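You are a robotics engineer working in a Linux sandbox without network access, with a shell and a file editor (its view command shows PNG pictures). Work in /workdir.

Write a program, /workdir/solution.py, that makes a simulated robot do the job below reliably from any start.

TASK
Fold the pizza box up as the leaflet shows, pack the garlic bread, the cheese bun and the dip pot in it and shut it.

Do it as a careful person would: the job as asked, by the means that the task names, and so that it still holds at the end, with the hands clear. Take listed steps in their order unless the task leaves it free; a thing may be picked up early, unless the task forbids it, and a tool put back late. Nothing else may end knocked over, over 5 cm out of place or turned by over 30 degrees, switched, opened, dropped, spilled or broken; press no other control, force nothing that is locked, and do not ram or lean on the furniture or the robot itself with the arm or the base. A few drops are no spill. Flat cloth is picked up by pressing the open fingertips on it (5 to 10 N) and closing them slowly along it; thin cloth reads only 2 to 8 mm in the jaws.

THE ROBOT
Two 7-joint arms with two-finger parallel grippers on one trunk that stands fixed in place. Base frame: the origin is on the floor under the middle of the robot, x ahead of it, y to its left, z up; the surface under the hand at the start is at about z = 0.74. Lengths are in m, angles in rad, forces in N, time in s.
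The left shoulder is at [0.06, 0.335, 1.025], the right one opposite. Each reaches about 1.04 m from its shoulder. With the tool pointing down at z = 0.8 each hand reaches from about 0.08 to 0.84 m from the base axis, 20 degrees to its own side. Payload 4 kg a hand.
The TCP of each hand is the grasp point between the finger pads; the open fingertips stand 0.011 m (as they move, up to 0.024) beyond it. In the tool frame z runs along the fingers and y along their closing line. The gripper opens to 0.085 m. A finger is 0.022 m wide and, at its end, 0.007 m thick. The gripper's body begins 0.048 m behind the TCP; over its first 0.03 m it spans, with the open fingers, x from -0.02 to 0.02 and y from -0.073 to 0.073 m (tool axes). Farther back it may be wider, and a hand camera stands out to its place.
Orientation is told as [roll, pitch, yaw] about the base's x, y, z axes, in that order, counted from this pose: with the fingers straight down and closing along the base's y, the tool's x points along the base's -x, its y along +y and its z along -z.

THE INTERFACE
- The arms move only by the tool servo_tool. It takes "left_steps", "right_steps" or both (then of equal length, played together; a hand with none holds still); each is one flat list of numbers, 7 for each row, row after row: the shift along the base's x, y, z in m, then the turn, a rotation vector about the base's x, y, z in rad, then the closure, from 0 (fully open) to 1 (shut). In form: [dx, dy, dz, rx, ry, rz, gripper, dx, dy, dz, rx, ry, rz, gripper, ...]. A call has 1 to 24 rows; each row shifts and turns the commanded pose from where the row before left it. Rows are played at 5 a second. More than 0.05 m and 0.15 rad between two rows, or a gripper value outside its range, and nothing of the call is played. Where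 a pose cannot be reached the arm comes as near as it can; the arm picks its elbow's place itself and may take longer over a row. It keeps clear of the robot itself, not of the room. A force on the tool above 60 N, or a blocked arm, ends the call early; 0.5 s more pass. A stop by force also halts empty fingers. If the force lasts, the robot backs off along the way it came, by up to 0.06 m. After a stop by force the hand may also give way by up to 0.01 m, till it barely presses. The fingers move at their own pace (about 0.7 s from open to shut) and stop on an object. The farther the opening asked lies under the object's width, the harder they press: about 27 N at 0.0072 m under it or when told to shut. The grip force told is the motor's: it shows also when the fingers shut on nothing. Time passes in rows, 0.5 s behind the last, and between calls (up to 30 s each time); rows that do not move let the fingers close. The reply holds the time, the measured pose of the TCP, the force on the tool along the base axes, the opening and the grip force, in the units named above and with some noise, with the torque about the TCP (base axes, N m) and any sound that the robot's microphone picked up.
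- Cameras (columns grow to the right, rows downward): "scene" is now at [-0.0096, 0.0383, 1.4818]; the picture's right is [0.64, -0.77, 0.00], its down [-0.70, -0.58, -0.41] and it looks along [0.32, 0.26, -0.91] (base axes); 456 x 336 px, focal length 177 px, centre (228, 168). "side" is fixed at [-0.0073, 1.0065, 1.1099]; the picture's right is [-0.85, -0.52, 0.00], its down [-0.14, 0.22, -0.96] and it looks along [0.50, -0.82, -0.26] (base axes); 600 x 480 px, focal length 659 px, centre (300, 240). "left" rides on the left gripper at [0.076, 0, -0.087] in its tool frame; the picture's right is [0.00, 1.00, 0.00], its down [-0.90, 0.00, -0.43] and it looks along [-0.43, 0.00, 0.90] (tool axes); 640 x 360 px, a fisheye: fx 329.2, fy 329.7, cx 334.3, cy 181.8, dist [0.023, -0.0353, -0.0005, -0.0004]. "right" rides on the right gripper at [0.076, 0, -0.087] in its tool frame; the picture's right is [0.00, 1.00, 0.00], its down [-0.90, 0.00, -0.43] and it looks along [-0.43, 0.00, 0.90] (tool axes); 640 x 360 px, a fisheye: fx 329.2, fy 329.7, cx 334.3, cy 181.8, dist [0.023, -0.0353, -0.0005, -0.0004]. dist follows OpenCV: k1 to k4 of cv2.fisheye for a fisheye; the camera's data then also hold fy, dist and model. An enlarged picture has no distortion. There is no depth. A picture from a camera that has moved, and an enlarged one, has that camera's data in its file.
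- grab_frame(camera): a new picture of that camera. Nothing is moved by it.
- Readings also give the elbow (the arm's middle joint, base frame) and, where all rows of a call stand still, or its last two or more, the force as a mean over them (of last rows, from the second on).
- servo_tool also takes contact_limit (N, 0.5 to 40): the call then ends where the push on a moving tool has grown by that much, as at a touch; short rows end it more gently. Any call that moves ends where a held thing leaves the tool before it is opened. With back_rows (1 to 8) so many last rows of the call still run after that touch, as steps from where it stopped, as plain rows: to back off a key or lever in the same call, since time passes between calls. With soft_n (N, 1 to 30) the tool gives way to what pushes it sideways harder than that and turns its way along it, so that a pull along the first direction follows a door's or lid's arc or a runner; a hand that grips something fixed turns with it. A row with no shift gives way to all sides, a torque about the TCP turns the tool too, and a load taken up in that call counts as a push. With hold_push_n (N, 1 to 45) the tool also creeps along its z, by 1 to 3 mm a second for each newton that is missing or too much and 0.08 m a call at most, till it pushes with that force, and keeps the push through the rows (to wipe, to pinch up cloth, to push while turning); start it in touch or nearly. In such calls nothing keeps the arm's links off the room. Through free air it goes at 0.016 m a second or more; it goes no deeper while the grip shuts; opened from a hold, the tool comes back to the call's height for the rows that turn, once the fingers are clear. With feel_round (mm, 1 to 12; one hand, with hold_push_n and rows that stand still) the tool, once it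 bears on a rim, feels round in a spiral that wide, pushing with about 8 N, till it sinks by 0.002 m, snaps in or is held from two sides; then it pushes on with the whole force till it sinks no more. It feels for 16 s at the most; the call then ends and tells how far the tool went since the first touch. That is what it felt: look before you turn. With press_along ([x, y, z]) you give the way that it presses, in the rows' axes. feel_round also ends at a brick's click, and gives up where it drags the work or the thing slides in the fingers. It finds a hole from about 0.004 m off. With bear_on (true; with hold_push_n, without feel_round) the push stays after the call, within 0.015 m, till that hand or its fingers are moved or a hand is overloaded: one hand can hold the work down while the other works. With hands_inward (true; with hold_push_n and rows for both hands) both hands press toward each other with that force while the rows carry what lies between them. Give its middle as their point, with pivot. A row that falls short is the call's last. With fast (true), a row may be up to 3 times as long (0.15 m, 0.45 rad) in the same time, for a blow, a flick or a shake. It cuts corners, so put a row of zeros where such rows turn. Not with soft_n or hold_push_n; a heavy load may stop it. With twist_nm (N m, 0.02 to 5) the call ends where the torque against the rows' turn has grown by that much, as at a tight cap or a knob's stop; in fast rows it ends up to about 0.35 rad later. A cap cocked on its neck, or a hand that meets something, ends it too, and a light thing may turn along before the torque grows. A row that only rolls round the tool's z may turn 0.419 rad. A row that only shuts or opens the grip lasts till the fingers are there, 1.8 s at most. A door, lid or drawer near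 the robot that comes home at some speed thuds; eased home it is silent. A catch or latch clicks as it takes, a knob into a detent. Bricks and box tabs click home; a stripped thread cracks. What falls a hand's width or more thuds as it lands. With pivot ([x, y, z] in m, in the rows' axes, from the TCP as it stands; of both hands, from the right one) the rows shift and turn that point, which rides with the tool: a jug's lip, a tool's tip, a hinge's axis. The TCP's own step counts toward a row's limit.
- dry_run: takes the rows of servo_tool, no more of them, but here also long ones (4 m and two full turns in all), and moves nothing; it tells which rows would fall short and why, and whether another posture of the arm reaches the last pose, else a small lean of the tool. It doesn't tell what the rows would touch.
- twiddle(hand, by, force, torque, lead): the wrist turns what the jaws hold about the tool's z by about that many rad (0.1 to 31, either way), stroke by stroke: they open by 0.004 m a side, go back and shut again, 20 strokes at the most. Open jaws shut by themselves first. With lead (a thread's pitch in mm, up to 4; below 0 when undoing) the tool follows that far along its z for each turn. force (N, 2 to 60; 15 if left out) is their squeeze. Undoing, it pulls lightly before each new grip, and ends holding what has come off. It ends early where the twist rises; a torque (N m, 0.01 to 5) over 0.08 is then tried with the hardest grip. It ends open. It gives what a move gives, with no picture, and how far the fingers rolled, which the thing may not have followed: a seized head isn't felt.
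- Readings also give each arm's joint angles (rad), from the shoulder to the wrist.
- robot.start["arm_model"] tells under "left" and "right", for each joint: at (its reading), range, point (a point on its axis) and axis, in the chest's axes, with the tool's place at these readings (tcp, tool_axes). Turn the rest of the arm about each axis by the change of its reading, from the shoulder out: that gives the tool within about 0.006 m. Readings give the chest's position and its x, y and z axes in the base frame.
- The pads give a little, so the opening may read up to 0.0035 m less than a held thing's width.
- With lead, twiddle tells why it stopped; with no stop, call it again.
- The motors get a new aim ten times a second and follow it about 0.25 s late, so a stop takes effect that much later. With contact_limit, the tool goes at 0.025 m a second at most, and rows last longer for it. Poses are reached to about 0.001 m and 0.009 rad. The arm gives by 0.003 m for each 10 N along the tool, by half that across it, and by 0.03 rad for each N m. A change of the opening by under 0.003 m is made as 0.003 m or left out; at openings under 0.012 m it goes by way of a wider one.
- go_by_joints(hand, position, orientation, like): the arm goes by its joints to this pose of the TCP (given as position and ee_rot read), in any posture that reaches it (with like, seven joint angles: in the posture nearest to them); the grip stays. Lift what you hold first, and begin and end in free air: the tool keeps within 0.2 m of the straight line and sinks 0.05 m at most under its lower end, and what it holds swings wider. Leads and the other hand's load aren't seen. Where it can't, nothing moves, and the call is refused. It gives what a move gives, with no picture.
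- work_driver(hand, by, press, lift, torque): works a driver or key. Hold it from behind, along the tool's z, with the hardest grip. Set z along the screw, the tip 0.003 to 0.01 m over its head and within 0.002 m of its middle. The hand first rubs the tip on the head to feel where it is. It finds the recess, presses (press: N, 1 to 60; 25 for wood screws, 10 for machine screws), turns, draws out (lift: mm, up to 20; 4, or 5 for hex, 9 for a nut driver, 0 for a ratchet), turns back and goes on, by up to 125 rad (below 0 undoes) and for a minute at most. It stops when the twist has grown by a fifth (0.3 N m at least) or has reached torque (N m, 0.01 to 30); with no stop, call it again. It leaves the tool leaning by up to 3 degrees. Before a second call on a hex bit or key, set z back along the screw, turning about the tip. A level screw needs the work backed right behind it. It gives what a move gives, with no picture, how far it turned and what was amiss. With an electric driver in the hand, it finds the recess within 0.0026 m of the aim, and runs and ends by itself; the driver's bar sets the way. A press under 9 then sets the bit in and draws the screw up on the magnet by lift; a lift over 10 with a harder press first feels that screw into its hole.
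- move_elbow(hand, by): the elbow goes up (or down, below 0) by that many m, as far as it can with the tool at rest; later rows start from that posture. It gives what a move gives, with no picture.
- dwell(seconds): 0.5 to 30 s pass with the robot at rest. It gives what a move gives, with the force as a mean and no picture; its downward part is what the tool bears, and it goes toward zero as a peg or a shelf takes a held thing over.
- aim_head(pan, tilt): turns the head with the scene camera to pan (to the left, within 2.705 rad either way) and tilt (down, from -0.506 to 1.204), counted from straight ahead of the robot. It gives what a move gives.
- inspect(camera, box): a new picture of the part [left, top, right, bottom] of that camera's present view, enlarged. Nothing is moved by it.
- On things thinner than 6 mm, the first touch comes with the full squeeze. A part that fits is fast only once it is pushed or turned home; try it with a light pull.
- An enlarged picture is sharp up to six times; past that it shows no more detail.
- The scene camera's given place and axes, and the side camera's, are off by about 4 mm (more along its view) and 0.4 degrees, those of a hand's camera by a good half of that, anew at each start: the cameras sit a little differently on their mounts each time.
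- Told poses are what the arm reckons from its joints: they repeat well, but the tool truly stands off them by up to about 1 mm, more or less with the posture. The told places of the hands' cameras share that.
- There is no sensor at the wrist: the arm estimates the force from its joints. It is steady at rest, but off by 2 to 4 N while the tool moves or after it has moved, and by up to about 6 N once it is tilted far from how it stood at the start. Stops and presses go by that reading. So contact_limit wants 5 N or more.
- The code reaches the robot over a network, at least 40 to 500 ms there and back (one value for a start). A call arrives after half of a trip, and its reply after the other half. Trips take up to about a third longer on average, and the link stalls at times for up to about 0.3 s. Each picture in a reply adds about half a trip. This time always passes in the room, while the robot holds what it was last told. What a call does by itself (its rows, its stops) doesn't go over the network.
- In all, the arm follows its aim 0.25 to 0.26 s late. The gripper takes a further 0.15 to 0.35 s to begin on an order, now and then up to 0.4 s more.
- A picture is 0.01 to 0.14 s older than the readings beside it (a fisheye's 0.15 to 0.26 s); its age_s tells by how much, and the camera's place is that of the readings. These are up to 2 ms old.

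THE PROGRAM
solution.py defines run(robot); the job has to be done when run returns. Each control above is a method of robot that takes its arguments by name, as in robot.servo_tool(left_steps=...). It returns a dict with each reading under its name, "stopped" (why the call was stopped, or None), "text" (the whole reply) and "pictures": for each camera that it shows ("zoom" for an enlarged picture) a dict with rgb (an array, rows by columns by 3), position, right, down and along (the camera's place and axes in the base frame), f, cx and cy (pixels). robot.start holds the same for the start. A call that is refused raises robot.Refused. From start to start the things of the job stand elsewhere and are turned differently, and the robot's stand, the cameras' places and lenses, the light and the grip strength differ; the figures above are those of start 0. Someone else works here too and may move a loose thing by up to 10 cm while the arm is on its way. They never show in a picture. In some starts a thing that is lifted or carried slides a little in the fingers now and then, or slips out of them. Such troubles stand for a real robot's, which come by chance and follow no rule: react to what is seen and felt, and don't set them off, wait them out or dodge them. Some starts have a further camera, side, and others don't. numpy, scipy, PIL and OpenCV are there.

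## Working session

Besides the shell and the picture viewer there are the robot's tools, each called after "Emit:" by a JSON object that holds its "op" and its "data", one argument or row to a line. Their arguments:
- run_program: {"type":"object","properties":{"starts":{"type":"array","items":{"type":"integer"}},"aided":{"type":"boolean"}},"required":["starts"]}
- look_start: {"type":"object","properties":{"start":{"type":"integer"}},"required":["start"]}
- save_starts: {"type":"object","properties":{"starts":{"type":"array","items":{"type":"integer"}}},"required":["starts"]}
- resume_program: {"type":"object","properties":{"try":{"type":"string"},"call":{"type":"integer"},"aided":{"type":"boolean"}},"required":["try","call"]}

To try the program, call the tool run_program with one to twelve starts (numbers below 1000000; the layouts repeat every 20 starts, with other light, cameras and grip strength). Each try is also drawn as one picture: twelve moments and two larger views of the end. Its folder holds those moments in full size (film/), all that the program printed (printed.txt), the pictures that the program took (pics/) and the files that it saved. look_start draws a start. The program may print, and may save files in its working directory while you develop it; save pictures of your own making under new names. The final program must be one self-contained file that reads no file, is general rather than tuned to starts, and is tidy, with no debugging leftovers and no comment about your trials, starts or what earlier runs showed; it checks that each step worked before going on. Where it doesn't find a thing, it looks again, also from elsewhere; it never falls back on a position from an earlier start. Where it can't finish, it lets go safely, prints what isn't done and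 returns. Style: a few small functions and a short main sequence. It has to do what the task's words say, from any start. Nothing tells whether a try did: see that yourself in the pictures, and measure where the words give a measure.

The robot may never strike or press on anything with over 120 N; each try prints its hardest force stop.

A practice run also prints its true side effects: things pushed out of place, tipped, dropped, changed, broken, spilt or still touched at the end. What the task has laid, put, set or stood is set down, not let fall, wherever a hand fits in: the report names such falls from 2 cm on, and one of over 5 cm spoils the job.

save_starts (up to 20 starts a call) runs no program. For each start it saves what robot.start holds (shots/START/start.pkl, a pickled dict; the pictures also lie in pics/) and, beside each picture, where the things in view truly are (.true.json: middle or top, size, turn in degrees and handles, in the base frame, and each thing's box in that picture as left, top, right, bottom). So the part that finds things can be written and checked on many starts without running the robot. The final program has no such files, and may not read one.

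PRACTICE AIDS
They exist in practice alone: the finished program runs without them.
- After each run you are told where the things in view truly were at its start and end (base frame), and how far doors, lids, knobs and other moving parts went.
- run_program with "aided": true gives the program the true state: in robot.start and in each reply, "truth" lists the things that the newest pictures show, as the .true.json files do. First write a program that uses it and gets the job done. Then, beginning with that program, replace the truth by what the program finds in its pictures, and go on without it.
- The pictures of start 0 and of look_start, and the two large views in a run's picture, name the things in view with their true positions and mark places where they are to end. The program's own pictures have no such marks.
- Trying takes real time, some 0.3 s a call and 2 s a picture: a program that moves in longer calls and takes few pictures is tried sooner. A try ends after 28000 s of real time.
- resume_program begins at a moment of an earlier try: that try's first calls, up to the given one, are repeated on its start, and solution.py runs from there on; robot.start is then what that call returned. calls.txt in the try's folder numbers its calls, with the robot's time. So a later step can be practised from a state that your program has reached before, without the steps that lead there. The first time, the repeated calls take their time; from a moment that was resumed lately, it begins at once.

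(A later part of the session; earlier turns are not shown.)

View /workdir/runs/096_start507/film.png

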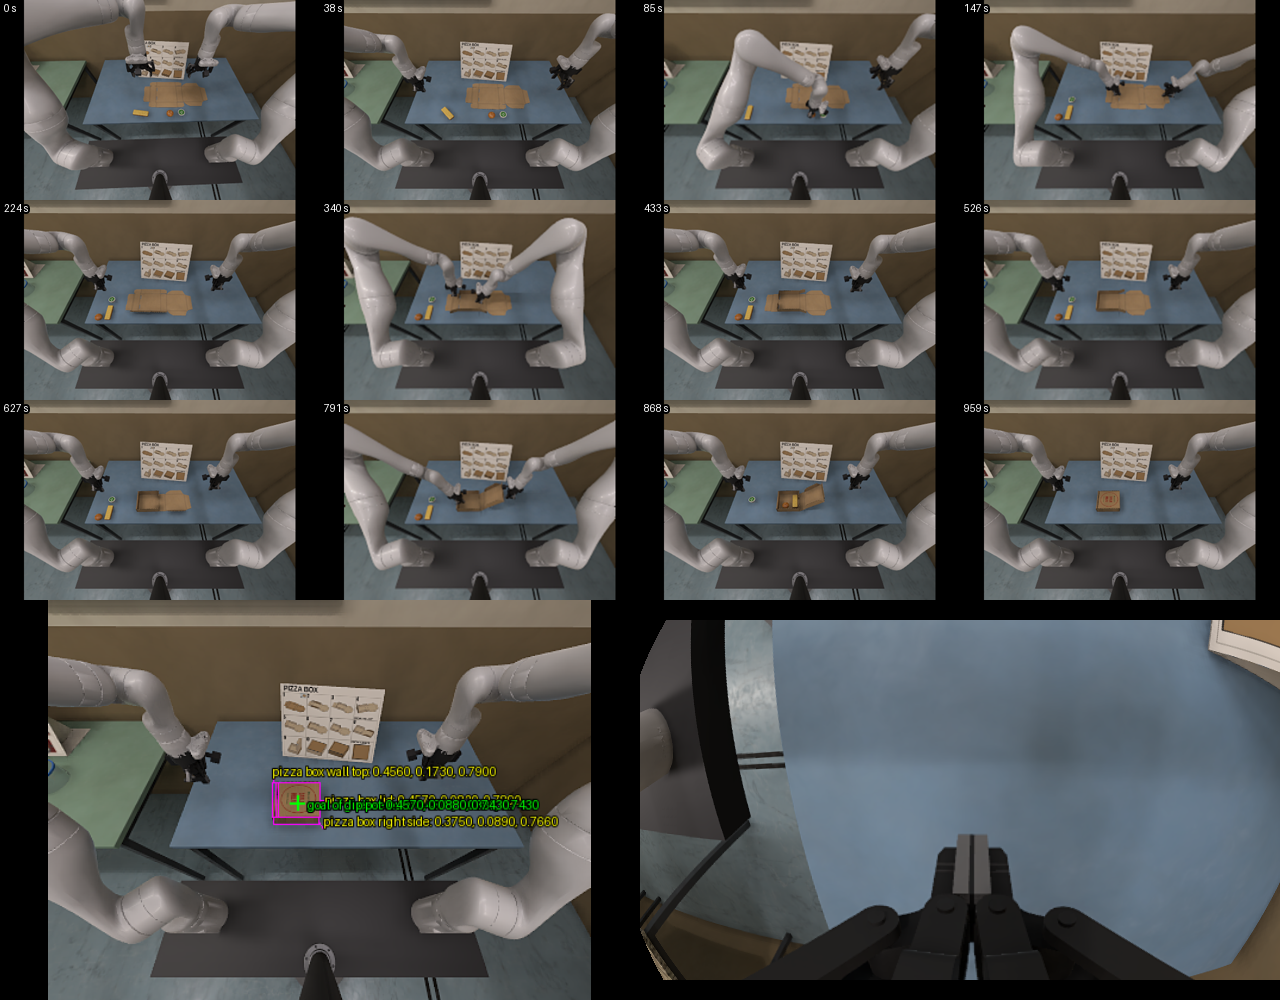

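Emit:
{"op": "run_program", "data": {
  "starts": [408,512,513,514,515,516,517,518,519]
}}

```text
start 408: the program ran to its end; ended at 929 s after 459 calls; force stops 0; side effects: none; picture: runs/097_start408/film.png
truly, at the start (base frame, m): pizza box middle [0.463, 0.09, 0.741], turned -174.0 degrees; garlic bread middle [0.236, 0.094, 0.751], turned -81.0 degrees; pizza box inside top [0.463, 0.088, 0.743], turned -174.0 degrees; cheese bun middle [0.253, -0.045, 0.753], turned 25.0 degrees; dip pot middle [0.229, -0.185, 0.753], turned 29.0 degrees; pizza box inner wall middle [0.445, 0.254, 0.741], turned to 0.0 degrees (shut 90.0, open 0.0); pizza box wall top middle [0.448, 0.227, 0.741], turned to -0.0 degrees (shut 90.0, open 0.0); pizza box front wall middle [0.451, 0.2, 0.741], turned to -0.0 degrees (shut 90.0, open 0.0); pizza box left front ear middle [0.555, 0.214, 0.741], turned to -0.0 degrees (shut 90.0, open 0.0); pizza box right lid wing middle [0.392, -0.138, 0.741], turned to 0.0 degrees (shut 90.0, open 0.0); pizza box lid middle [0.487, -0.125, 0.741], turned to 0.0 degrees (shut 90.0, open 0.0); pizza box right front ear middle [0.346, 0.19, 0.741], turned to -0.0 degrees (shut 90.0, open 0.0); pizza box lid flap middle [0.498, -0.225, 0.741], turned to 0.0 degrees (shut 90.0, open 0.0); pizza box left side middle [0.568, 0.102, 0.741], turned to 0.0 degrees (shut 90.0, open 0.0); pizza box right back ear middle [0.37, -0.031, 0.741], turned to 0.0 degrees (shut 90.0, open 0.0); pizza box back wall middle [0.475, -0.02, 0.741], turned to -0.0 degrees (shut 90.0, open 0.0)
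truly, at the end (base frame, m): pizza box middle [0.435, 0.09, 0.741], turned -178.0 degrees; garlic bread middle [0.438, 0.042, 0.754], turned -178.0 degrees; pizza box inside top [0.435, 0.088, 0.743], turned -178.0 degrees; cheese bun middle [0.397, 0.114, 0.756], turned 27.0 degrees; dip pot middle [0.471, 0.116, 0.756], turned 31.0 degrees; pizza box wall top middle [0.432, 0.173, 0.79], turned to 90.5 degrees (shut 90.0, open 0.0); pizza box front wall middle [0.432, 0.177, 0.766], turned to 89.4 degrees (shut 90.0, open 0.0); pizza box inner wall middle [0.432, 0.169, 0.766], turned to 88.6 degrees (shut 90.0, open 0.0); pizza box lid flap middle [0.432, 0.165, 0.769], turned to 86.8 degrees (shut 90.0, open 0.0); pizza box right front ear middle [0.38, 0.172, 0.766], turned to 89.6 degrees (shut 90.0, open 0.0); pizza box left front ear middle [0.484, 0.175, 0.766], turned to 89.6 degrees (shut 90.0, open 0.0); pizza box lid middle [0.435, 0.083, 0.789], turned to 92.9 degrees (shut 90.0, open 0.0); pizza box left lid wing middle [0.509, 0.088, 0.771], turned to 97.8 degrees (shut 90.0, open 0.0); pizza box right lid wing middle [0.36, 0.084, 0.771], turned to 97.4 degrees (shut 90.0, open 0.0); pizza box left side middle [0.516, 0.092, 0.766], turned to 89.9 degrees (shut 90.0, open 0.0); pizza box right side middle [0.353, 0.087, 0.766], turned to 89.3 degrees (shut 90.0, open 0.0)
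truly, parts that move: pizza box inner wall turns from 90 (shut) to 0 (open) degrees: 0 at the start, 0 to 105.1 on the way, 88.6 at the end; pizza box wall top turns from 90 (shut) to 0 (open) degrees: -0 at the start, -0 to 98.1 on the way, 90.5 at the end; pizza box front wall turns from 90 (shut) to 0 (open) degrees: -0 at the start, -0 to 90.6 on the way, 89.4 at the end; pizza box left front ear turns from 90 (shut) to 0 (open) degrees: -0 at the start, -65.4 to 154.1 on the way, 89.6 at the end; pizza box right lid wing turns from 90 (shut) to 0 (open) degrees: 0 at the start, 0 to 166.7 on the way, 97.4 at the end; pizza box lid turns from 90 (shut) to 0 (open) degrees: 0 at the start, -0.7 to 92.9 on the way, 92.9 at the end; pizza box right front ear turns from 90 (shut) to 0 (open) degrees: -0 at the start, -46 to 154.7 on the way, 89.6 at the end; pizza box lid flap turns from 90 (shut) to 0 (open) degrees: 0 at the start, 0 to 121 on the way, 86.8 at the end
The box is folded, packed and shut.

start 512: the program ran to its end; ended at 1073 s after 454 calls; force stops 0; side effects: none; picture: runs/097_start512/film.png
truly, at the start (base frame, m): pizza box middle [0.462, 0.018, 0.741], turned -4.0 degrees; garlic bread middle [0.308, 0.176, 0.751], turned -97.0 degrees; pizza box inside top [0.462, 0.02, 0.743], turned -4.0 degrees; cheese bun middle [0.38, -0.257, 0.753], turned 124.0 degrees; dip pot middle [0.282, -0.022, 0.753], turned 155.0 degrees; pizza box back wall middle [0.471, 0.128, 0.741], turned to -0.0 degrees (shut 90.0, open 0.0); pizza box right back ear middle [0.576, 0.12, 0.741], turned to 0.0 degrees (shut 90.0, open 0.0); pizza box lid middle [0.479, 0.234, 0.741], turned to 0.0 degrees (shut 90.0, open 0.0);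 pizza box inner wall middle [0.45, -0.147, 0.741], turned to 0.0 degrees (shut 90.0, open 0.0); pizza box right lid wing middle [0.574, 0.23, 0.741], turned to 0.0 degrees (shut 90.0, open 0.0); pizza box wall top middle [0.452, -0.12, 0.741], turned to -0.0 degrees (shut 90.0, open 0.0); pizza box right front ear middle [0.559, -0.102, 0.741], turned to -0.0 degrees (shut 90.0, open 0.0); pizza box front wall middle [0.454, -0.093, 0.741], turned to -0.0 degrees (shut 90.0, open 0.0); pizza box left back ear middle [0.365, 0.136, 0.741], turned to 0.0 degrees (shut 90.0, open 0.0); pizza box left lid wing middle [0.383, 0.244, 0.741], turned to 0.0 degrees (shut 90.0, open 0.0); pizza box right side middle [0.568, 0.01, 0.741], turned to 0.0 degrees (shut 90.0, open 0.0)
truly, at the end (base frame, m): pizza box middle [0.443, -0.095, 0.741], turned -1.0 degrees; garlic bread middle [0.448, -0.046, 0.754], turned -1.0 degrees; pizza box inside top [0.443, -0.093, 0.743], turned -1.0 degrees; cheese bun middle [0.41, -0.118, 0.756], turned 131.0 degrees; dip pot middle [0.481, -0.119, 0.756], turned 155.0 degrees; pizza box wall top middle [0.441, -0.178, 0.79], turned to 90.2 degrees (shut 90.0, open 0.0); pizza box front wall middle [0.441, -0.182, 0.766], turned to 89.4 degrees (shut 90.0, open 0.0); pizza box inner wall middle [0.441, -0.175, 0.766], turned to 88.9 degrees (shut 90.0, open 0.0); pizza box lid flap middle [0.441, -0.17, 0.771], turned to 87.3 degrees (shut 90.0, open 0.0); pizza box left front ear middle [0.388, -0.177, 0.766], turned to 89.6 degrees (shut 90.0, open 0.0); pizza box right front ear middle [0.493, -0.179, 0.765], turned to 89.6 degrees (shut 90.0, open 0.0); pizza box lid middle [0.443, -0.088, 0.79], turned to 92.3 degrees (shut 90.0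, open 0.0); pizza box left lid wing middle [0.368, -0.089, 0.772], turned to 95.8 degrees (shut 90.0, open 0.0); pizza box right lid wing middle [0.518, -0.093, 0.772], turned to 96.5 degrees (shut 90.0, open 0.0); pizza box right side middle [0.524, -0.097, 0.766], turned to 91.3 degrees (shut 90.0, open 0.0); pizza box left side middle [0.361, -0.093, 0.766], turned to 89.3 degrees (shut 90.0, open 0.0)
truly, parts that move: pizza box back wall turns from 90 (shut) to 0 (open) degrees: -0 at the start, -0.1 to 90.6 on the way, 87.4 at the end; pizza box right back ear turns from 90 (shut) to 0 (open) degrees: 0 at the start, -68.3 to 158.9 on the way, 89.5 at the end; pizza box lid turns from 90 (shut) to 0 (open) degrees: 0 at the start, -0.7 to 92.3 on the way, 92.3 at the end; pizza box inner wall turns from 90 (shut) to 0 (open) degrees: 0 at the start, 0 to 109.3 on the way, 88.9 at the end; pizza box right lid wing turns from 90 (shut) to 0 (open) degrees: 0 at the start, 0 to 164.3 on the way, 96.5 at the end; pizza box wall top turns from 90 (shut) to 0 (open) degrees: -0 at the start, -0 to 98.4 on the way, 90.2 at the end; pizza box right front ear turns from 90 (shut) to 0 (open) degrees: -0 at the start, -68.3 to 155.5 on the way, 89.6 at the end; pizza box front wall turns from 90 (shut) to 0 (open) degrees: -0 at the start, -0 to 90.6 on the way, 89.4 at the end
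the food slipped from the fingers; looking again
The box is folded, packed and shut.

start 513: the program ran to its end; ended at 901 s after 444 calls; force stops 0; side effects: none; picture: runs/097_start513/film.png
truly, at the start (base frame, m): pizza box middle [0.601, -0.115, 0.741], turned 164.0 degrees; garlic bread middle [0.468, 0.137, 0.751], turned -71.0 degrees; pizza box inside top [0.6, -0.117, 0.743], turned 164.0 degrees; cheese bun middle [0.426, 0.003, 0.753], turned 141.0 degrees; dip pot middle [0.4, -0.163, 0.753], turned -101.0 degrees; pizza box right front ear middle [0.529, 0.021, 0.741], turned to -0.0 degrees (shut 90.0, open 0.0); pizza box inner wall middle [0.645, 0.044, 0.741], turned to 0.0 degrees (shut 90.0, open 0.0); pizza box wall top middle [0.638, 0.018, 0.741], turned to -0.0 degrees (shut 90.0, open 0.0); pizza box front wall middle [0.63, -0.009, 0.741], turned to -0.0 degrees (shut 90.0, open 0.0); pizza box right back ear middle [0.469, -0.193, 0.741], turned to 0.0 degrees (shut 90.0, open 0.0); pizza box back wall middle [0.571, -0.222, 0.741], turned to -0.0 degrees (shut 90.0, open 0.0); pizza box right lid wing middle [0.449, -0.301, 0.741], turned to 0.0 degrees (shut 90.0, open 0.0); pizza box lid middle [0.542, -0.324, 0.741], turned to 0.0 degrees (shut 90.0, open 0.0); pizza box right side middle [0.499, -0.087, 0.741], turned to 0.0 degrees (shut 90.0, open 0.0); pizza box left back ear middle [0.673, -0.25, 0.741], turned to 0.0 degrees (shut 90.0, open 0.0); pizza box left front ear middle [0.732, -0.036, 0.741], turned to -0.0 degrees (shut 90.0, open 0.0)
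truly, at the end (base frame, m): pizza box middle [0.494, 0.095, 0.741], turned -180.0 degrees; garlic bread middle [0.497, 0.049, 0.754], turned -179.0 degrees; pizza box inside top [0.494, 0.093, 0.743], turned -180.0 degrees; cheese bun middle [0.459, 0.123, 0.756], turned 141.0 degrees; dip pot middle [0.53, 0.123, 0.756], turned -101.0 degrees; pizza box wall top middle [0.493, 0.178, 0.79], turned to 89.3 degrees (shut 90.0, open 0.0); pizza box front wall middle [0.493, 0.182, 0.766], turned to 89.4 degrees (shut 90.0, open 0.0); pizza box inner wall middle [0.493, 0.174, 0.766], turned to 89.8 degrees (shut 90.0, open 0.0); pizza box lid flap middle [0.493, 0.17, 0.77], turned to 87.0 degrees (shut 90.0, open 0.0); pizza box right front ear middle [0.44, 0.178, 0.766], turned to 89.6 degrees (shut 90.0, open 0.0); pizza box left front ear middle [0.545, 0.179, 0.766], turned to 89.6 degrees (shut 90.0, open 0.0); pizza box lid middle [0.494, 0.088, 0.789], turned to 92.6 degrees (shut 90.0, open 0.0); pizza box right lid wing middle [0.418, 0.09, 0.771], turned to 95.1 degrees (shut 90.0, open 0.0); pizza box right side middle [0.412, 0.094, 0.766], turned to 89.2 degrees (shut 90.0, open 0.0); pizza box left lid wing middle [0.569, 0.091, 0.771], turned to 96.0 degrees (shut 90.0, open 0.0); pizza box left side middle [0.575, 0.095, 0.766], turned to 89.2 degrees (shut 90.0, open 0.0)
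truly, parts that move: pizza box right front ear turns from 90 (shut) to 0 (open) degrees: -0 at the start, -35.4 to 153.7 on the way, 89.6 at the end; pizza box inner wall turns from 90 (shut) to 0 (open) degrees: 0 at the start, 0 to 106.6 on the way, 89.8 at the end; pizza box wall top turns from 90 (shut) to 0 (open) degrees: -0 at the start, -0 to 98.3 on the way, 89.3 at the end; pizza box front wall turns from 90 (shut) to 0 (open) degrees: -0 at the start, -0 to 90.6 on the way, 89.4 at the end; pizza box right back ear turns from 90 (shut) to 0 (open) degrees: 0 at the start, -35.3 to 157.7 on the way, 89.4 at the end; pizza box back wall turns from 90 (shut) to 0 (open) degrees: -0 at the start, -0.1 to 90.7 on the way, 87.4 at the end; pizza box right lid wing turns from 90 (shut) to 0 (open) degrees: 0 at the start, 0 to 163.1 on the way, 95.1 at the end; pizza box lid turns from 90 (shut) to 0 (open) degrees: 0 at the start, -0.8 to 92.6 on the way, 92.6 at the end
The box is folded, packed and shut.

start 514: the program ran to its end; ended at 986 s after 443 calls; force stops 0; side effects: none; picture: runs/097_start514/film.png
truly, at the start (base frame, m): pizza box middle [0.512, -0.015, 0.741], turned 160.0 degrees; garlic bread middle [0.337, 0.134, 0.751], turned -73.0 degrees; pizza box inside top [0.511, -0.017, 0.743], turned 160.0 degrees; cheese bun middle [0.286, -0.088, 0.753], turned -69.0 degrees; dip pot middle [0.28, -0.311, 0.753], turned 108.0 degrees; pizza box left lid wing middle [0.526, -0.254, 0.741], turned to 0.0 degrees (shut 90.0, open 0.0); pizza box lid middle [0.438, -0.218, 0.741], turned to 0.0 degrees (shut 90.0, open 0.0); pizza box lid flap middle [0.403, -0.313, 0.741], turned to 0.0 degrees (shut 90.0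, open 0.0); pizza box left back ear middle [0.573, -0.155, 0.741], turned to 0.0 degrees (shut 90.0, open 0.0); pizza box back wall middle [0.474, -0.119, 0.741], turned to -0.0 degrees (shut 90.0, open 0.0); pizza box right lid wing middle [0.347, -0.188, 0.741], turned to 0.0 degrees (shut 90.0, open 0.0); pizza box right back ear middle [0.375, -0.082, 0.741], turned to 0.0 degrees (shut 90.0, open 0.0); pizza box right front ear middle [0.452, 0.127, 0.741], turned to -0.0 degrees (shut 90.0, open 0.0); pizza box right side middle [0.413, 0.021, 0.741], turned to 0.0 degrees (shut 90.0, open 0.0); pizza box front wall middle [0.55, 0.089, 0.741], turned to -0.0 degrees (shut 90.0, open 0.0); pizza box wall top middle [0.559, 0.115, 0.741], turned to -0.0 degrees (shut 90.0, open 0.0)
truly, at the end (base frame, m): pizza box middle [0.457, 0.098, 0.741], turned 178.0 degrees; garlic bread middle [0.456, 0.049, 0.754], turned 178.0 degrees; pizza box inside top [0.457, 0.096, 0.743], turned 178.0 degrees; cheese bun middle [0.421, 0.124, 0.756], turned -69.0 degrees; dip pot middle [0.491, 0.121, 0.756], turned 108.0 degrees; pizza box wall top middle [0.46, 0.181, 0.79], turned to 90.0 degrees (shut 90.0, open 0.0); pizza box front wall middle [0.46, 0.184, 0.766], turned to 89.4 degrees (shut 90.0, open 0.0); pizza box inner wall middle [0.46, 0.177, 0.766], turned to 89.2 degrees (shut 90.0, open 0.0); pizza box lid flap middle [0.46, 0.173, 0.77], turned to 87.0 degrees (shut 90.0, open 0.0); pizza box left front ear middle [0.512, 0.179, 0.766], turned to 89.6 degrees (shut 90.0, open 0.0); pizza box right front ear middle [0.407, 0.183, 0.766], turned to 89.6 degrees (shut 90.0, open 0.0); pizza box lid middle [0.457, 0.091, 0.79], turned to 92.5 degrees (shut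 90.0, open 0.0); pizza box left lid wing middle [0.532, 0.091, 0.771], turned to 96.5 degrees (shut 90.0, open 0.0); pizza box left side middle [0.539, 0.095, 0.766], turned to 89.8 degrees (shut 90.0, open 0.0); pizza box right lid wing middle [0.382, 0.096, 0.771], turned to 95.8 degrees (shut 90.0, open 0.0); pizza box right side middle [0.375, 0.101, 0.766], turned to 89.3 degrees (shut 90.0, open 0.0)
truly, parts that move: pizza box left lid wing turns from 90 (shut) to 0 (open) degrees: 0 at the start, 0 to 165 on the way, 96.5 at the end; pizza box lid turns from 90 (shut) to 0 (open) degrees: 0 at the start, -0.7 to 92.5 on the way, 92.5 at the end; pizza box lid flap turns from 90 (shut) to 0 (open) degrees: 0 at the start, 0 to 120 on the way, 87 at the end; pizza box left back ear turns from 90 (shut) to 0 (open) degrees: 0 at the start, -52.7 to 157.5 on the way, 89.4 at the end; pizza box back wall turns from 90 (shut) to 0 (open) degrees: -0 at the start, -0.1 to 90.6 on the way, 87.4 at the end; pizza box right lid wing turns from 90 (shut) to 0 (open) degrees: 0 at the start, 0 to 163.7 on the way, 95.8 at the end; pizza box right back ear turns from 90 (shut) to 0 (open) degrees: 0 at the start, -45.6 to 157.5 on the way, 89.4 at the end; pizza box right front ear turns from 90 (shut) to 0 (open) degrees: -0 at the start, -45.7 to 154.2 on the way, 89.6 at the end
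The box is folded, packed and shut.

start 515: the program ran to its end; ended at 1025 s after 453 calls; force stops 0; side effects: none; picture: runs/097_start515/film.png
truly, at the start (base frame, m): pizza box middle [0.549, 0.014, 0.741], turned 163.0 degrees; garlic bread middle [0.351, 0.239, 0.751], turned -91.0 degrees; pizza box inside top [0.549, 0.013, 0.743], turned 163.0 degrees; cheese bun middle [0.346, 0.071, 0.753], turned -39.0 degrees; dip pot middle [0.339, -0.163, 0.753], turned 104.0 degrees; pizza box lid middle [0.487, -0.193, 0.741], turned to 0.0 degrees (shut 90.0, open 0.0); pizza box left lid wing middle [0.577, -0.223, 0.741], turned to 0.0 degrees (shut 90.0, open 0.0); pizza box back wall middle [0.517, -0.092, 0.741], turned to -0.0 degrees (shut 90.0, open 0.0); pizza box lid flap middle [0.458, -0.289, 0.741], turned to 0.0 degrees (shut 90.0, open 0.0); pizza box right lid wing middle [0.394, -0.168, 0.741], turned to 0.0 degrees (shut 90.0, open 0.0); pizza box left back ear middle [0.618, -0.122, 0.741], turned to 0.0 degrees (shut 90.0, open 0.0); pizza box right back ear middle [0.416, -0.061, 0.741], turned to 0.0 degrees (shut 90.0, open 0.0); pizza box right front ear middle [0.481, 0.152, 0.741], turned to -0.0 degrees (shut 90.0, open 0.0); pizza box inner wall middle [0.597, 0.172, 0.741], turned to 0.0 degrees (shut 90.0, open 0.0); pizza box wall top middle [0.589, 0.147, 0.741], turned to -0.0 degrees (shut 90.0, open 0.0); pizza box left side middle [0.65, -0.016, 0.741], turned to 0.0 degrees (shut 90.0, open 0.0)
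truly, at the end (base frame, m): pizza box middle [0.447, 0.089, 0.741], turned -179.0 degrees; garlic bread middle [0.454, 0.042, 0.754], turned -178.0 degrees; pizza box inside top [0.447, 0.088, 0.743], turned -179.0 degrees; cheese bun middle [0.415, 0.114, 0.756], turned -38.0 degrees; dip pot middle [0.487, 0.116, 0.756], turned 103.0 degrees; pizza box wall top middle [0.445, 0.173, 0.79], turned to 90.4 degrees (shut 90.0, open 0.0); pizza box front wall middle [0.445, 0.176, 0.766], turned to 89.4 degrees (shut 90.0, open 0.0); pizza box inner wall middle [0.445, 0.169, 0.766], turned to 88.8 degrees (shut 90.0, open 0.0); pizza box right front ear middle [0.392, 0.172, 0.766], turned to 89.6 degrees (shut 90.0, open 0.0); pizza box lid flap middle [0.445, 0.165, 0.769], turned to 86.8 degrees (shut 90.0, open 0.0); pizza box left front ear middle [0.497, 0.174, 0.765], turned to 89.6 degrees (shut 90.0, open 0.0); pizza box lid middle [0.447, 0.082, 0.789], turned to 92.8 degrees (shut 90.0, open 0.0); pizza box right lid wing middle [0.372, 0.084, 0.771], turned to 96.8 degrees (shut 90.0, open 0.0); pizza box right side middle [0.365, 0.088, 0.766], turned to 89.3 degrees (shut 90.0, open 0.0); pizza box left lid wing middle [0.521, 0.087, 0.771], turned to 97.5 degrees (shut 90.0, open 0.0); pizza box left side middle [0.528, 0.091, 0.766], turned to 90.8 degrees (shut 90.0, open 0.0)
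truly, parts that move: pizza box lid turns from 90 (shut) to 0 (open) degrees: 0 at the start, -0.7 to 92.8 on the way, 92.8 at the end; pizza box left lid wing turns from 90 (shut) to 0 (open) degrees: 0 at the start, 0 to 166.5 on the way, 97.5 at the end; pizza box back wall turns from 90 (shut) to 0 (open) degrees: -0 at the start, -0.1 to 90.6 on the way, 87.4 at the end; pizza box lid flap turns from 90 (shut) to 0 (open) degrees: 0 at the start, 0 to 121 on the way, 86.8 at the end; pizza box right lid wing turns from 90 (shut) to 0 (open) degrees: 0 at the start, 0 to 165.2 on the way, 96.8 at the end; pizza box left back ear turns from 90 (shut) to 0 (open) degrees: 0 at the start, -68 to 160 on the way, 89.5 at the end; pizza box right back ear turns from 90 (shut) to 0 (open) degrees: 0 at the start, -42.9 to 157.9 on the way, 89.4 at the end; pizza box right front ear turns from 90 (shut) to 0 (open) degrees: -0 at the start, -42.9 to 155.1 on the way, 89.6 at the end
The box is folded, packed and shut.

start 516: the program ran to its end; ended at 927 s after 462 calls; force stops 0; side effects: none; picture: runs/097_start516/film.png
truly, at the start (base frame, m): pizza box middle [0.423, -0.126, 0.741], turned 165.0 degrees; garlic bread middle [0.322, 0.117, 0.751], turned 102.0 degrees; pizza box inside top [0.422, -0.128, 0.743], turned 165.0 degrees; cheese bun middle [0.239, -0.111, 0.753], turned -23.0 degrees; dip pot middle [0.212, -0.236, 0.753], turned 104.0 degrees; pizza box left lid wing middle [0.458, -0.363, 0.741], turned to 0.0 degrees (shut 90.0, open 0.0); pizza box lid flap middle [0.34, -0.432, 0.741], turned to 0.0 degrees (shut 90.0, open 0.0); pizza box lid middle [0.367, -0.335, 0.741], turned to 0.0 degrees (shut 90.0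, open 0.0); pizza box right front ear middle [0.35, 0.01, 0.741], turned to -0.0 degrees (shut 90.0, open 0.0); pizza box left back ear middle [0.496, -0.26, 0.741], turned to 0.0 degrees (shut 90.0, open 0.0); pizza box wall top middle [0.459, 0.007, 0.741], turned to -0.0 degrees (shut 90.0, open 0.0); pizza box front wall middle [0.452, -0.019, 0.741], turned to -0.0 degrees (shut 90.0, open 0.0); pizza box inner wall middle [0.466, 0.033, 0.741], turned to 0.0 degrees (shut 90.0, open 0.0); pizza box right side middle [0.321, -0.099, 0.741], turned to 0.0 degrees (shut 90.0, open 0.0); pizza box back wall middle [0.394, -0.233, 0.741], turned to -0.0 degrees (shut 90.0, open 0.0); pizza box right lid wing middle [0.273, -0.313, 0.741], turned to 0.0 degrees (shut 90.0, open 0.0)
truly, at the end (base frame, m): pizza box middle [0.404, 0.079, 0.741], turned 179.0 degrees; garlic bread middle [0.403, 0.029, 0.754], turned -2.0 degrees; pizza box inside top [0.404, 0.077, 0.743], turned 179.0 degrees; cheese bun middle [0.369, 0.103, 0.756], turned -23.0 degrees; dip pot middle [0.44, 0.1, 0.756], turned 99.0 degrees; pizza box wall top middle [0.406, 0.162, 0.789], turned to 92.2 degrees (shut 90.0, open 0.0); pizza box front wall middle [0.406, 0.166, 0.766], turned to 89.4 degrees (shut 90.0, open 0.0); pizza box inner wall middle [0.406, 0.158, 0.766], turned to 86.9 degrees (shut 90.0, open 0.0); pizza box lid flap middle [0.406, 0.154, 0.769], turned to 86.8 degrees (shut 90.0, open 0.0); pizza box left front ear middle [0.458, 0.161, 0.765], turned to 89.6 degrees (shut 90.0, open 0.0); pizza box right front ear middle [0.354, 0.164, 0.766], turned to 89.6 degrees (shut 90.0, open 0.0); pizza box lid middle [0.404, 0.072, 0.789], turned to 92.8 degrees (shut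 90.0, open 0.0); pizza box left lid wing middle [0.479, 0.073, 0.771], turned to 97.0 degrees (shut 90.0, open 0.0); pizza box left side middle [0.485, 0.077, 0.766], turned to 90.5 degrees (shut 90.0, open 0.0); pizza box right lid wing middle [0.329, 0.077, 0.771], turned to 96.1 degrees (shut 90.0, open 0.0); pizza box right side middle [0.323, 0.081, 0.766], turned to 89.7 degrees (shut 90.0, open 0.0)
truly, parts that move: pizza box left lid wing turns from 90 (shut) to 0 (open) degrees: 0 at the start, 0 to 166.2 on the way, 97 at the end; pizza box lid flap turns from 90 (shut) to 0 (open) degrees: 0 at the start, 0 to 120.8 on the way, 86.8 at the end; pizza box lid turns from 90 (shut) to 0 (open) degrees: 0 at the start, -0.8 to 92.8 on the way, 92.8 at the end; pizza box right front ear turns from 90 (shut) to 0 (open) degrees: -0 at the start, -55.4 to 154.7 on the way, 89.6 at the end; pizza box left back ear turns from 90 (shut) to 0 (open) degrees: 0 at the start, -68.3 to 159.8 on the way, 89.4 at the end; pizza box wall top turns from 90 (shut) to 0 (open) degrees: -0 at the start, -0 to 97.5 on the way, 92.2 at the end; pizza box front wall turns from 90 (shut) to 0 (open) degrees: -0 at the start, -0 to 90.6 on the way, 89.4 at the end; pizza box inner wall turns from 90 (shut) to 0 (open) degrees: 0 at the start, 0 to 104.1 on the way, 86.9 at the end
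The box is folded, packed and shut.

start 517: the program ran to its end; ended at 902 s after 448 calls; force stops 0; side effects: none; picture: runs/097_start517/film.png
truly, at the start (base frame, m): pizza box middle [0.588, 0.139, 0.741], turned 164.0 degrees; garlic bread middle [0.425, 0.228, 0.751], turned -102.0 degrees; pizza box inside top [0.587, 0.137, 0.743], turned 164.0 degrees; cheese bun middle [0.377, 0.106, 0.753], turned -54.0 degrees; dip pot middle [0.334, -0.056, 0.753], turned -36.0 degrees; pizza box right lid wing middle [0.435, -0.045, 0.741], turned to 0.0 degrees (shut 90.0, open 0.0); pizza box lid middle [0.527, -0.069, 0.741], turned to 0.0 degrees (shut 90.0, open 0.0); pizza box lid flap middle [0.499, -0.165, 0.741], turned to 0.0 degrees (shut 90.0, open 0.0); pizza box right back ear middle [0.456, 0.063, 0.741], turned to 0.0 degrees (shut 90.0, open 0.0); pizza box back wall middle [0.557, 0.033, 0.741], turned to -0.0 degrees (shut 90.0, open 0.0); pizza box inner wall middle [0.634, 0.298, 0.741], turned to 0.0 degrees (shut 90.0, open 0.0); pizza box left lid wing middle [0.618, -0.098, 0.741], turned to 0.0 degrees (shut 90.0, open 0.0); pizza box right front ear middle [0.518, 0.277, 0.741], turned to -0.0 degrees (shut 90.0, open 0.0); pizza box wall top middle [0.627, 0.272, 0.741], turned to -0.0 degrees (shut 90.0, open 0.0); pizza box left back ear middle [0.658, 0.004, 0.741], turned to 0.0 degrees (shut 90.0, open 0.0); pizza box front wall middle [0.619, 0.245, 0.741], turned to -0.0 degrees (shut 90.0, open 0.0)
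truly, at the end (base frame, m): pizza box middle [0.496, 0.1, 0.741], turned -179.0 degrees; garlic bread middle [0.502, 0.054, 0.754], turned -178.0 degrees; pizza box inside top [0.496, 0.098, 0.743], turned -179.0 degrees; cheese bun middle [0.462, 0.125, 0.756], turned -54.0 degrees; dip pot middle [0.533, 0.128, 0.756], turned -35.0 degrees; pizza box wall top middle [0.494, 0.184, 0.79], turned to 89.3 degrees (shut 90.0, open 0.0); pizza box front wall middle [0.494, 0.187, 0.766], turned to 89.4 degrees (shut 90.0, open 0.0); pizza box inner wall middle [0.494, 0.18, 0.766], turned to 89.9 degrees (shut 90.0, open 0.0); pizza box lid flap middle [0.494, 0.175, 0.77], turned to 86.9 degrees (shut 90.0, open 0.0); pizza box right front ear middle [0.441, 0.182, 0.766], turned to 89.6 degrees (shut 90.0, open 0.0); pizza box left front ear middle [0.546, 0.185, 0.766], turned to 89.6 degrees (shut 90.0, open 0.0); pizza box lid middle [0.496, 0.093, 0.789], turned to 92.7 degrees (shut 90.0, open 0.0); pizza box right lid wing middle [0.421, 0.094, 0.771], turned to 95.7 degrees (shut 90.0, open 0.0); pizza box right side middle [0.414, 0.098, 0.766], turned to 89.2 degrees (shut 90.0, open 0.0); pizza box left lid wing middle [0.571, 0.098, 0.771], turned to 95.8 degrees (shut 90.0, open 0.0); pizza box left side middle [0.578, 0.102, 0.766], turned to 89.6 degrees (shut 90.0, open 0.0)
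truly, parts that move: pizza box right lid wing turns from 90 (shut) to 0 (open) degrees: 0 at the start, 0 to 164.6 on the way, 95.7 at the end; pizza box lid turns from 90 (shut) to 0 (open) degrees: 0 at the start, -0.8 to 92.7 on the way, 92.7 at the end; pizza box lid flap turns from 90 (shut) to 0 (open) degrees: 0 at the start, 0 to 119.5 on the way, 86.9 at the end; pizza box right back ear turns from 90 (shut) to 0 (open) degrees: 0 at the start, -39.8 to 157.6 on the way, 89.4 at the end; pizza box back wall turns from 90 (shut) to 0 (open) degrees: -0 at the start, -0.1 to 90.7 on the way, 87.4 at the end; pizza box inner wall turns from 90 (shut) to 0 (open) degrees: 0 at the start, 0 to 109.3 on the way, 89.9 at the end; pizza box left lid wing turns from 90 (shut) to 0 (open) degrees: 0 at the start, 0 to 164.8 on the way, 95.8 at the end; pizza box right front ear turns from 90 (shut) to 0 (open) degrees: -0 at the start, -39.9 to 156 on the way, 89.6 at the end
The box is folded, packed and shut.

start 518: the program ran to its end; ended at 969 s after 461 calls; force stops 0; side effects: none; picture: runs/097_start518/film.png
truly, at the start (base frame, m): pizza box middle [0.553, -0.122, 0.741], turned -179.0 degrees; garlic bread middle [0.412, 0.064, 0.751], turned -112.0 degrees; pizza box inside top [0.553, -0.123, 0.743], turned -179.0 degrees; cheese bun middle [0.383, -0.305, 0.753], turned -94.0 degrees; dip pot middle [0.376, -0.221, 0.753], turned 103.0 degrees; pizza box right front ear middle [0.447, -0.01, 0.741], turned to -0.0 degrees (shut 90.0, open 0.0); pizza box right lid wing middle [0.46, -0.342, 0.741], turned to 0.0 degrees (shut 90.0, open 0.0); pizza box lid middle [0.555, -0.338, 0.741], turned to 0.0 degrees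 (shut 90.0, open 0.0); pizza box lid flap middle [0.556, -0.439, 0.741], turned to 0.0 degrees (shut 90.0, open 0.0); pizza box right side middle [0.448, -0.123, 0.741], turned to 0.0 degrees (shut 90.0, open 0.0); pizza box inner wall middle [0.552, 0.043, 0.741], turned to 0.0 degrees (shut 90.0, open 0.0); pizza box wall top middle [0.552, 0.016, 0.741], turned to -0.0 degrees (shut 90.0, open 0.0); pizza box front wall middle [0.552, -0.011, 0.741], turned to -0.0 degrees (shut 90.0, open 0.0); pizza box right back ear middle [0.449, -0.233, 0.741], turned to 0.0 degrees (shut 90.0, open 0.0); pizza box left lid wing middle [0.651, -0.34, 0.741], turned to 0.0 degrees (shut 90.0, open 0.0); pizza box back wall middle [0.554, -0.232, 0.741], turned to -0.0 degrees (shut 90.0, open 0.0)
truly, at the end (base frame, m): pizza box middle [0.489, 0.077, 0.741], turned -178.0 degrees; garlic bread middle [0.494, 0.029, 0.754], turned -177.0 degrees; pizza box inside top [0.489, 0.075, 0.743], turned -178.0 degrees; cheese bun middle [0.452, 0.102, 0.756], turned -95.0 degrees; dip pot middle [0.524, 0.105, 0.756], turned 43.0 degrees; pizza box wall top middle [0.486, 0.161, 0.79], turned to 89.7 degrees (shut 90.0, open 0.0); pizza box front wall middle [0.486, 0.164, 0.766], turned to 89.4 degrees (shut 90.0, open 0.0); pizza box inner wall middle [0.486, 0.157, 0.766], turned to 89.4 degrees (shut 90.0, open 0.0); pizza box right front ear middle [0.434, 0.159, 0.766], turned to 89.6 degrees (shut 90.0, open 0.0); pizza box lid flap middle [0.486, 0.152, 0.769], turned to 86.6 degrees (shut 90.0, open 0.0); pizza box left front ear middle [0.538, 0.162, 0.766], turned to 89.6 degrees (shut 90.0, open 0.0); pizza box lid middle [0.489, 0.07, 0.789], turned to 93.0 degrees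 (shut 90.0, open 0.0); pizza box right lid wing middle [0.414, 0.071, 0.77], turned to 95.5 degrees (shut 90.0, open 0.0); pizza box right side middle [0.407, 0.075, 0.766], turned to 89.3 degrees (shut 90.0, open 0.0); pizza box left lid wing middle [0.564, 0.075, 0.77], turned to 96.1 degrees (shut 90.0, open 0.0); pizza box left side middle [0.57, 0.08, 0.766], turned to 89.7 degrees (shut 90.0, open 0.0)
truly, parts that move: pizza box right front ear turns from 90 (shut) to 0 (open) degrees: -0 at the start, -35.1 to 154.9 on the way, 89.6 at the end; pizza box right lid wing turns from 90 (shut) to 0 (open) degrees: 0 at the start, 0 to 163.8 on the way, 95.5 at the end; pizza box lid turns from 90 (shut) to 0 (open) degrees: 0 at the start, -0.8 to 93 on the way, 93 at the end; pizza box lid flap turns from 90 (shut) to 0 (open) degrees: 0 at the start, 0 to 118.2 on the way, 86.6 at the end; pizza box right side turns from 90 (shut) to 0 (open) degrees: 0 at the start, 0 to 148.5 on the way, 89.3 at the end; pizza box inner wall turns from 90 (shut) to 0 (open) degrees: 0 at the start, 0 to 109.9 on the way, 89.4 at the end; pizza box wall top turns from 90 (shut) to 0 (open) degrees: -0 at the start, -0 to 97.9 on the way, 89.7 at the end; pizza box front wall turns from 90 (shut) to 0 (open) degrees: -0 at the start, -0 to 90.6 on the way, 89.4 at the end
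The box is folded, packed and shut.

start 519: the program ran to its end; ended at 941 s after 450 calls; force stops 0; side effects: none; picture: runs/097_start519/film.png
truly, at the start (base frame, m): pizza box middle [0.515, 0.169, 0.741], turned 177.0 degrees; garlic bread middle [0.323, 0.339, 0.751], turned 79.0 degrees; pizza box inside top [0.515, 0.168, 0.743], turned 177.0 degrees; cheese bun middle [0.334, 0.025, 0.753], turned -69.0 degrees; dip pot middle [0.334, -0.16, 0.753], turned -161.0 degrees; pizza box lid middle [0.502, -0.047, 0.741], turned to 0.0 degrees (shut 90.0, open 0.0); pizza box left lid wing middle [0.597, -0.056, 0.741], turned to 0.0 degrees (shut 90.0, open 0.0); pizza box lid flap middle [0.495, -0.147, 0.741], turned to 0.0 degrees (shut 90.0, open 0.0); pizza box right lid wing middle [0.406, -0.044, 0.741], turned to 0.0 degrees (shut 90.0, open 0.0); pizza box back wall middle [0.508, 0.059, 0.741], turned to -0.0 degrees (shut 90.0, open 0.0); pizza box left back ear middle [0.613, 0.053, 0.741], turned to 0.0 degrees (shut 90.0, open 0.0); pizza box inner wall middle [0.525, 0.334, 0.741], turned to 0.0 degrees (shut 90.0, open 0.0); pizza box wall top middle [0.523, 0.307, 0.741], turned to -0.0 degrees (shut 90.0, open 0.0); pizza box right front ear middle [0.416, 0.288, 0.741], turned to -0.0 degrees (shut 90.0, open 0.0); pizza box front wall middle [0.521, 0.28, 0.741], turned to -0.0 degrees (shut 90.0, open 0.0); pizza box right back ear middle [0.403, 0.066, 0.741], turned to 0.0 degrees (shut 90.0, open 0.0)
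truly, at the end (base frame, m): pizza box middle [0.45, 0.097, 0.741], turned 180.0 degrees; garlic bread middle [0.454, 0.051, 0.754], turned 0.0 degrees; pizza box inside top [0.45, 0.096, 0.743], turned 180.0 degrees; cheese bun middle [0.416, 0.124, 0.756], turned -70.0 degrees; dip pot middle [0.487, 0.123, 0.756], turned -161.0 degrees; pizza box wall top middle [0.451, 0.181, 0.79], turned to 90.6 degrees (shut 90.0, open 0.0); pizza box front wall middle [0.451, 0.184, 0.766], turned to 89.4 degrees (shut 90.0, open 0.0); pizza box inner wall middle [0.451, 0.177, 0.766], turned to 88.6 degrees (shut 90.0, open 0.0); pizza box right front ear middle [0.398, 0.181, 0.766], turned to 89.6 degrees (shut 90.0, open 0.0); pizza box left front ear middle [0.503, 0.181, 0.766], turned to 89.6 degrees (shut 90.0, open 0.0); pizza box lid flap middle [0.451, 0.173, 0.768], turned to 86.5 degrees (shut 90.0, open 0.0); pizza box lid middle [0.45, 0.09, 0.789], turned to 93.2 degrees (shut 90.0, open 0.0); pizza box left side middle [0.532, 0.097, 0.766], turned to 89.9 degrees (shut 90.0, open 0.0); pizza box right side middle [0.368, 0.098, 0.766], turned to 89.4 degrees (shut 90.0, open 0.0); pizza box left lid wing middle [0.525, 0.093, 0.77], turned to 95.7 degrees (shut 90.0, open 0.0); pizza box right lid wing middle [0.375, 0.094, 0.77], turned to 95.1 degrees (shut 90.0, open 0.0)
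truly, parts that move: pizza box lid turns from 90 (shut) to 0 (open) degrees: 0 at the start, -0.7 to 93.2 on the way, 93.2 at the end; pizza box left lid wing turns from 90 (shut) to 0 (open) degrees: 0 at the start, 0 to 164.4 on the way, 95.7 at the end; pizza box lid flap turns from 90 (shut) to 0 (open) degrees: 0 at the start, 0 to 116.9 on the way, 86.5 at the end; pizza box right lid wing turns from 90 (shut) to 0 (open) degrees: 0 at the start, 0 to 163.1 on the way, 95.1 at the end; pizza box back wall turns from 90 (shut) to 0 (open) degrees: -0 at the start, -0.1 to 90.6 on the way, 87.4 at the end; pizza box left back ear turns from 90 (shut) to 0 (open) degrees: 0 at the start, -66.7 to 158.5 on the way, 89.4 at the end; pizza box inner wall turns from 90 (shut) to 0 (open) degrees: 0 at the start, 0 to 102.3 on the way, 88.6 at the end; pizza box wall top turns from 90 (shut) to 0 (open) degrees: -0 at the start, -0 to 98.1 on the way, 90.6 at the end
The box is folded, packed and shut.
```

```bash
cd /workdir && cmp solution.py runs/097_start519/solution.py && echo same_as_tested; grep -n -i -E "truth|\bopen\(|pickle|imwrite|\.save\(|/workdir|debug|todo:|start [0-9]|trial" solution.py; grep -n "print(" solution.py; grep -h -v "folded, packed" runs/09[67]_start*/printed.txt | sort | uniq -c
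```

```text
same_as_tested
159:        while todo:
441:            box = max([box] + [{**box, **dict(zip(pair, trial))} for trial in product(*angles)], key=self.score)
451:                    trial = {**box, key: box[key] + sign * step * {'x': 1, 'y': 1, 'heading': 0.3}.get(key, 2)}
452:                    if (trial_score := self.score(trial)) > score + 3:
453:                        box, score = trial, trial_score
957:        if not todo:
237:        print(f'{mishap}; looking again')
310:def footprint(name, place, heading):
834:              for other in foods if other != name for point in footprint(other, *foods[other])]
901:        near = cdist(footprint(name, pose[:2], pose[3]), around[:, :2]).min(0) < around[:, 2] + 52
918:        print(f'{mishap}; looking again')
937:    others = np.vstack([footprint(other, *foods[other]) for other in foods if other != name])
938:    for shift in footprint(name, 0, 0):
956:                if gap_to_work(eyes, footprint(name, *food)).min() < 0 or not arms.reaches('front', food[0])]
979:        lie, bread = (arms.frame.on_table(footprint(which, *foods[which])) for which in (name, 'bread'))
1113:            print(f'Stopped: {trouble}. Not done:', ', '.join(left.__name__.replace('_', ' ') for left in STEPS[done:]))
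1117:    print('The box is folded, packed and shut.')
      1 the dip is not where it was; looking again
      3 the food slipped from the fingers; looking again
```

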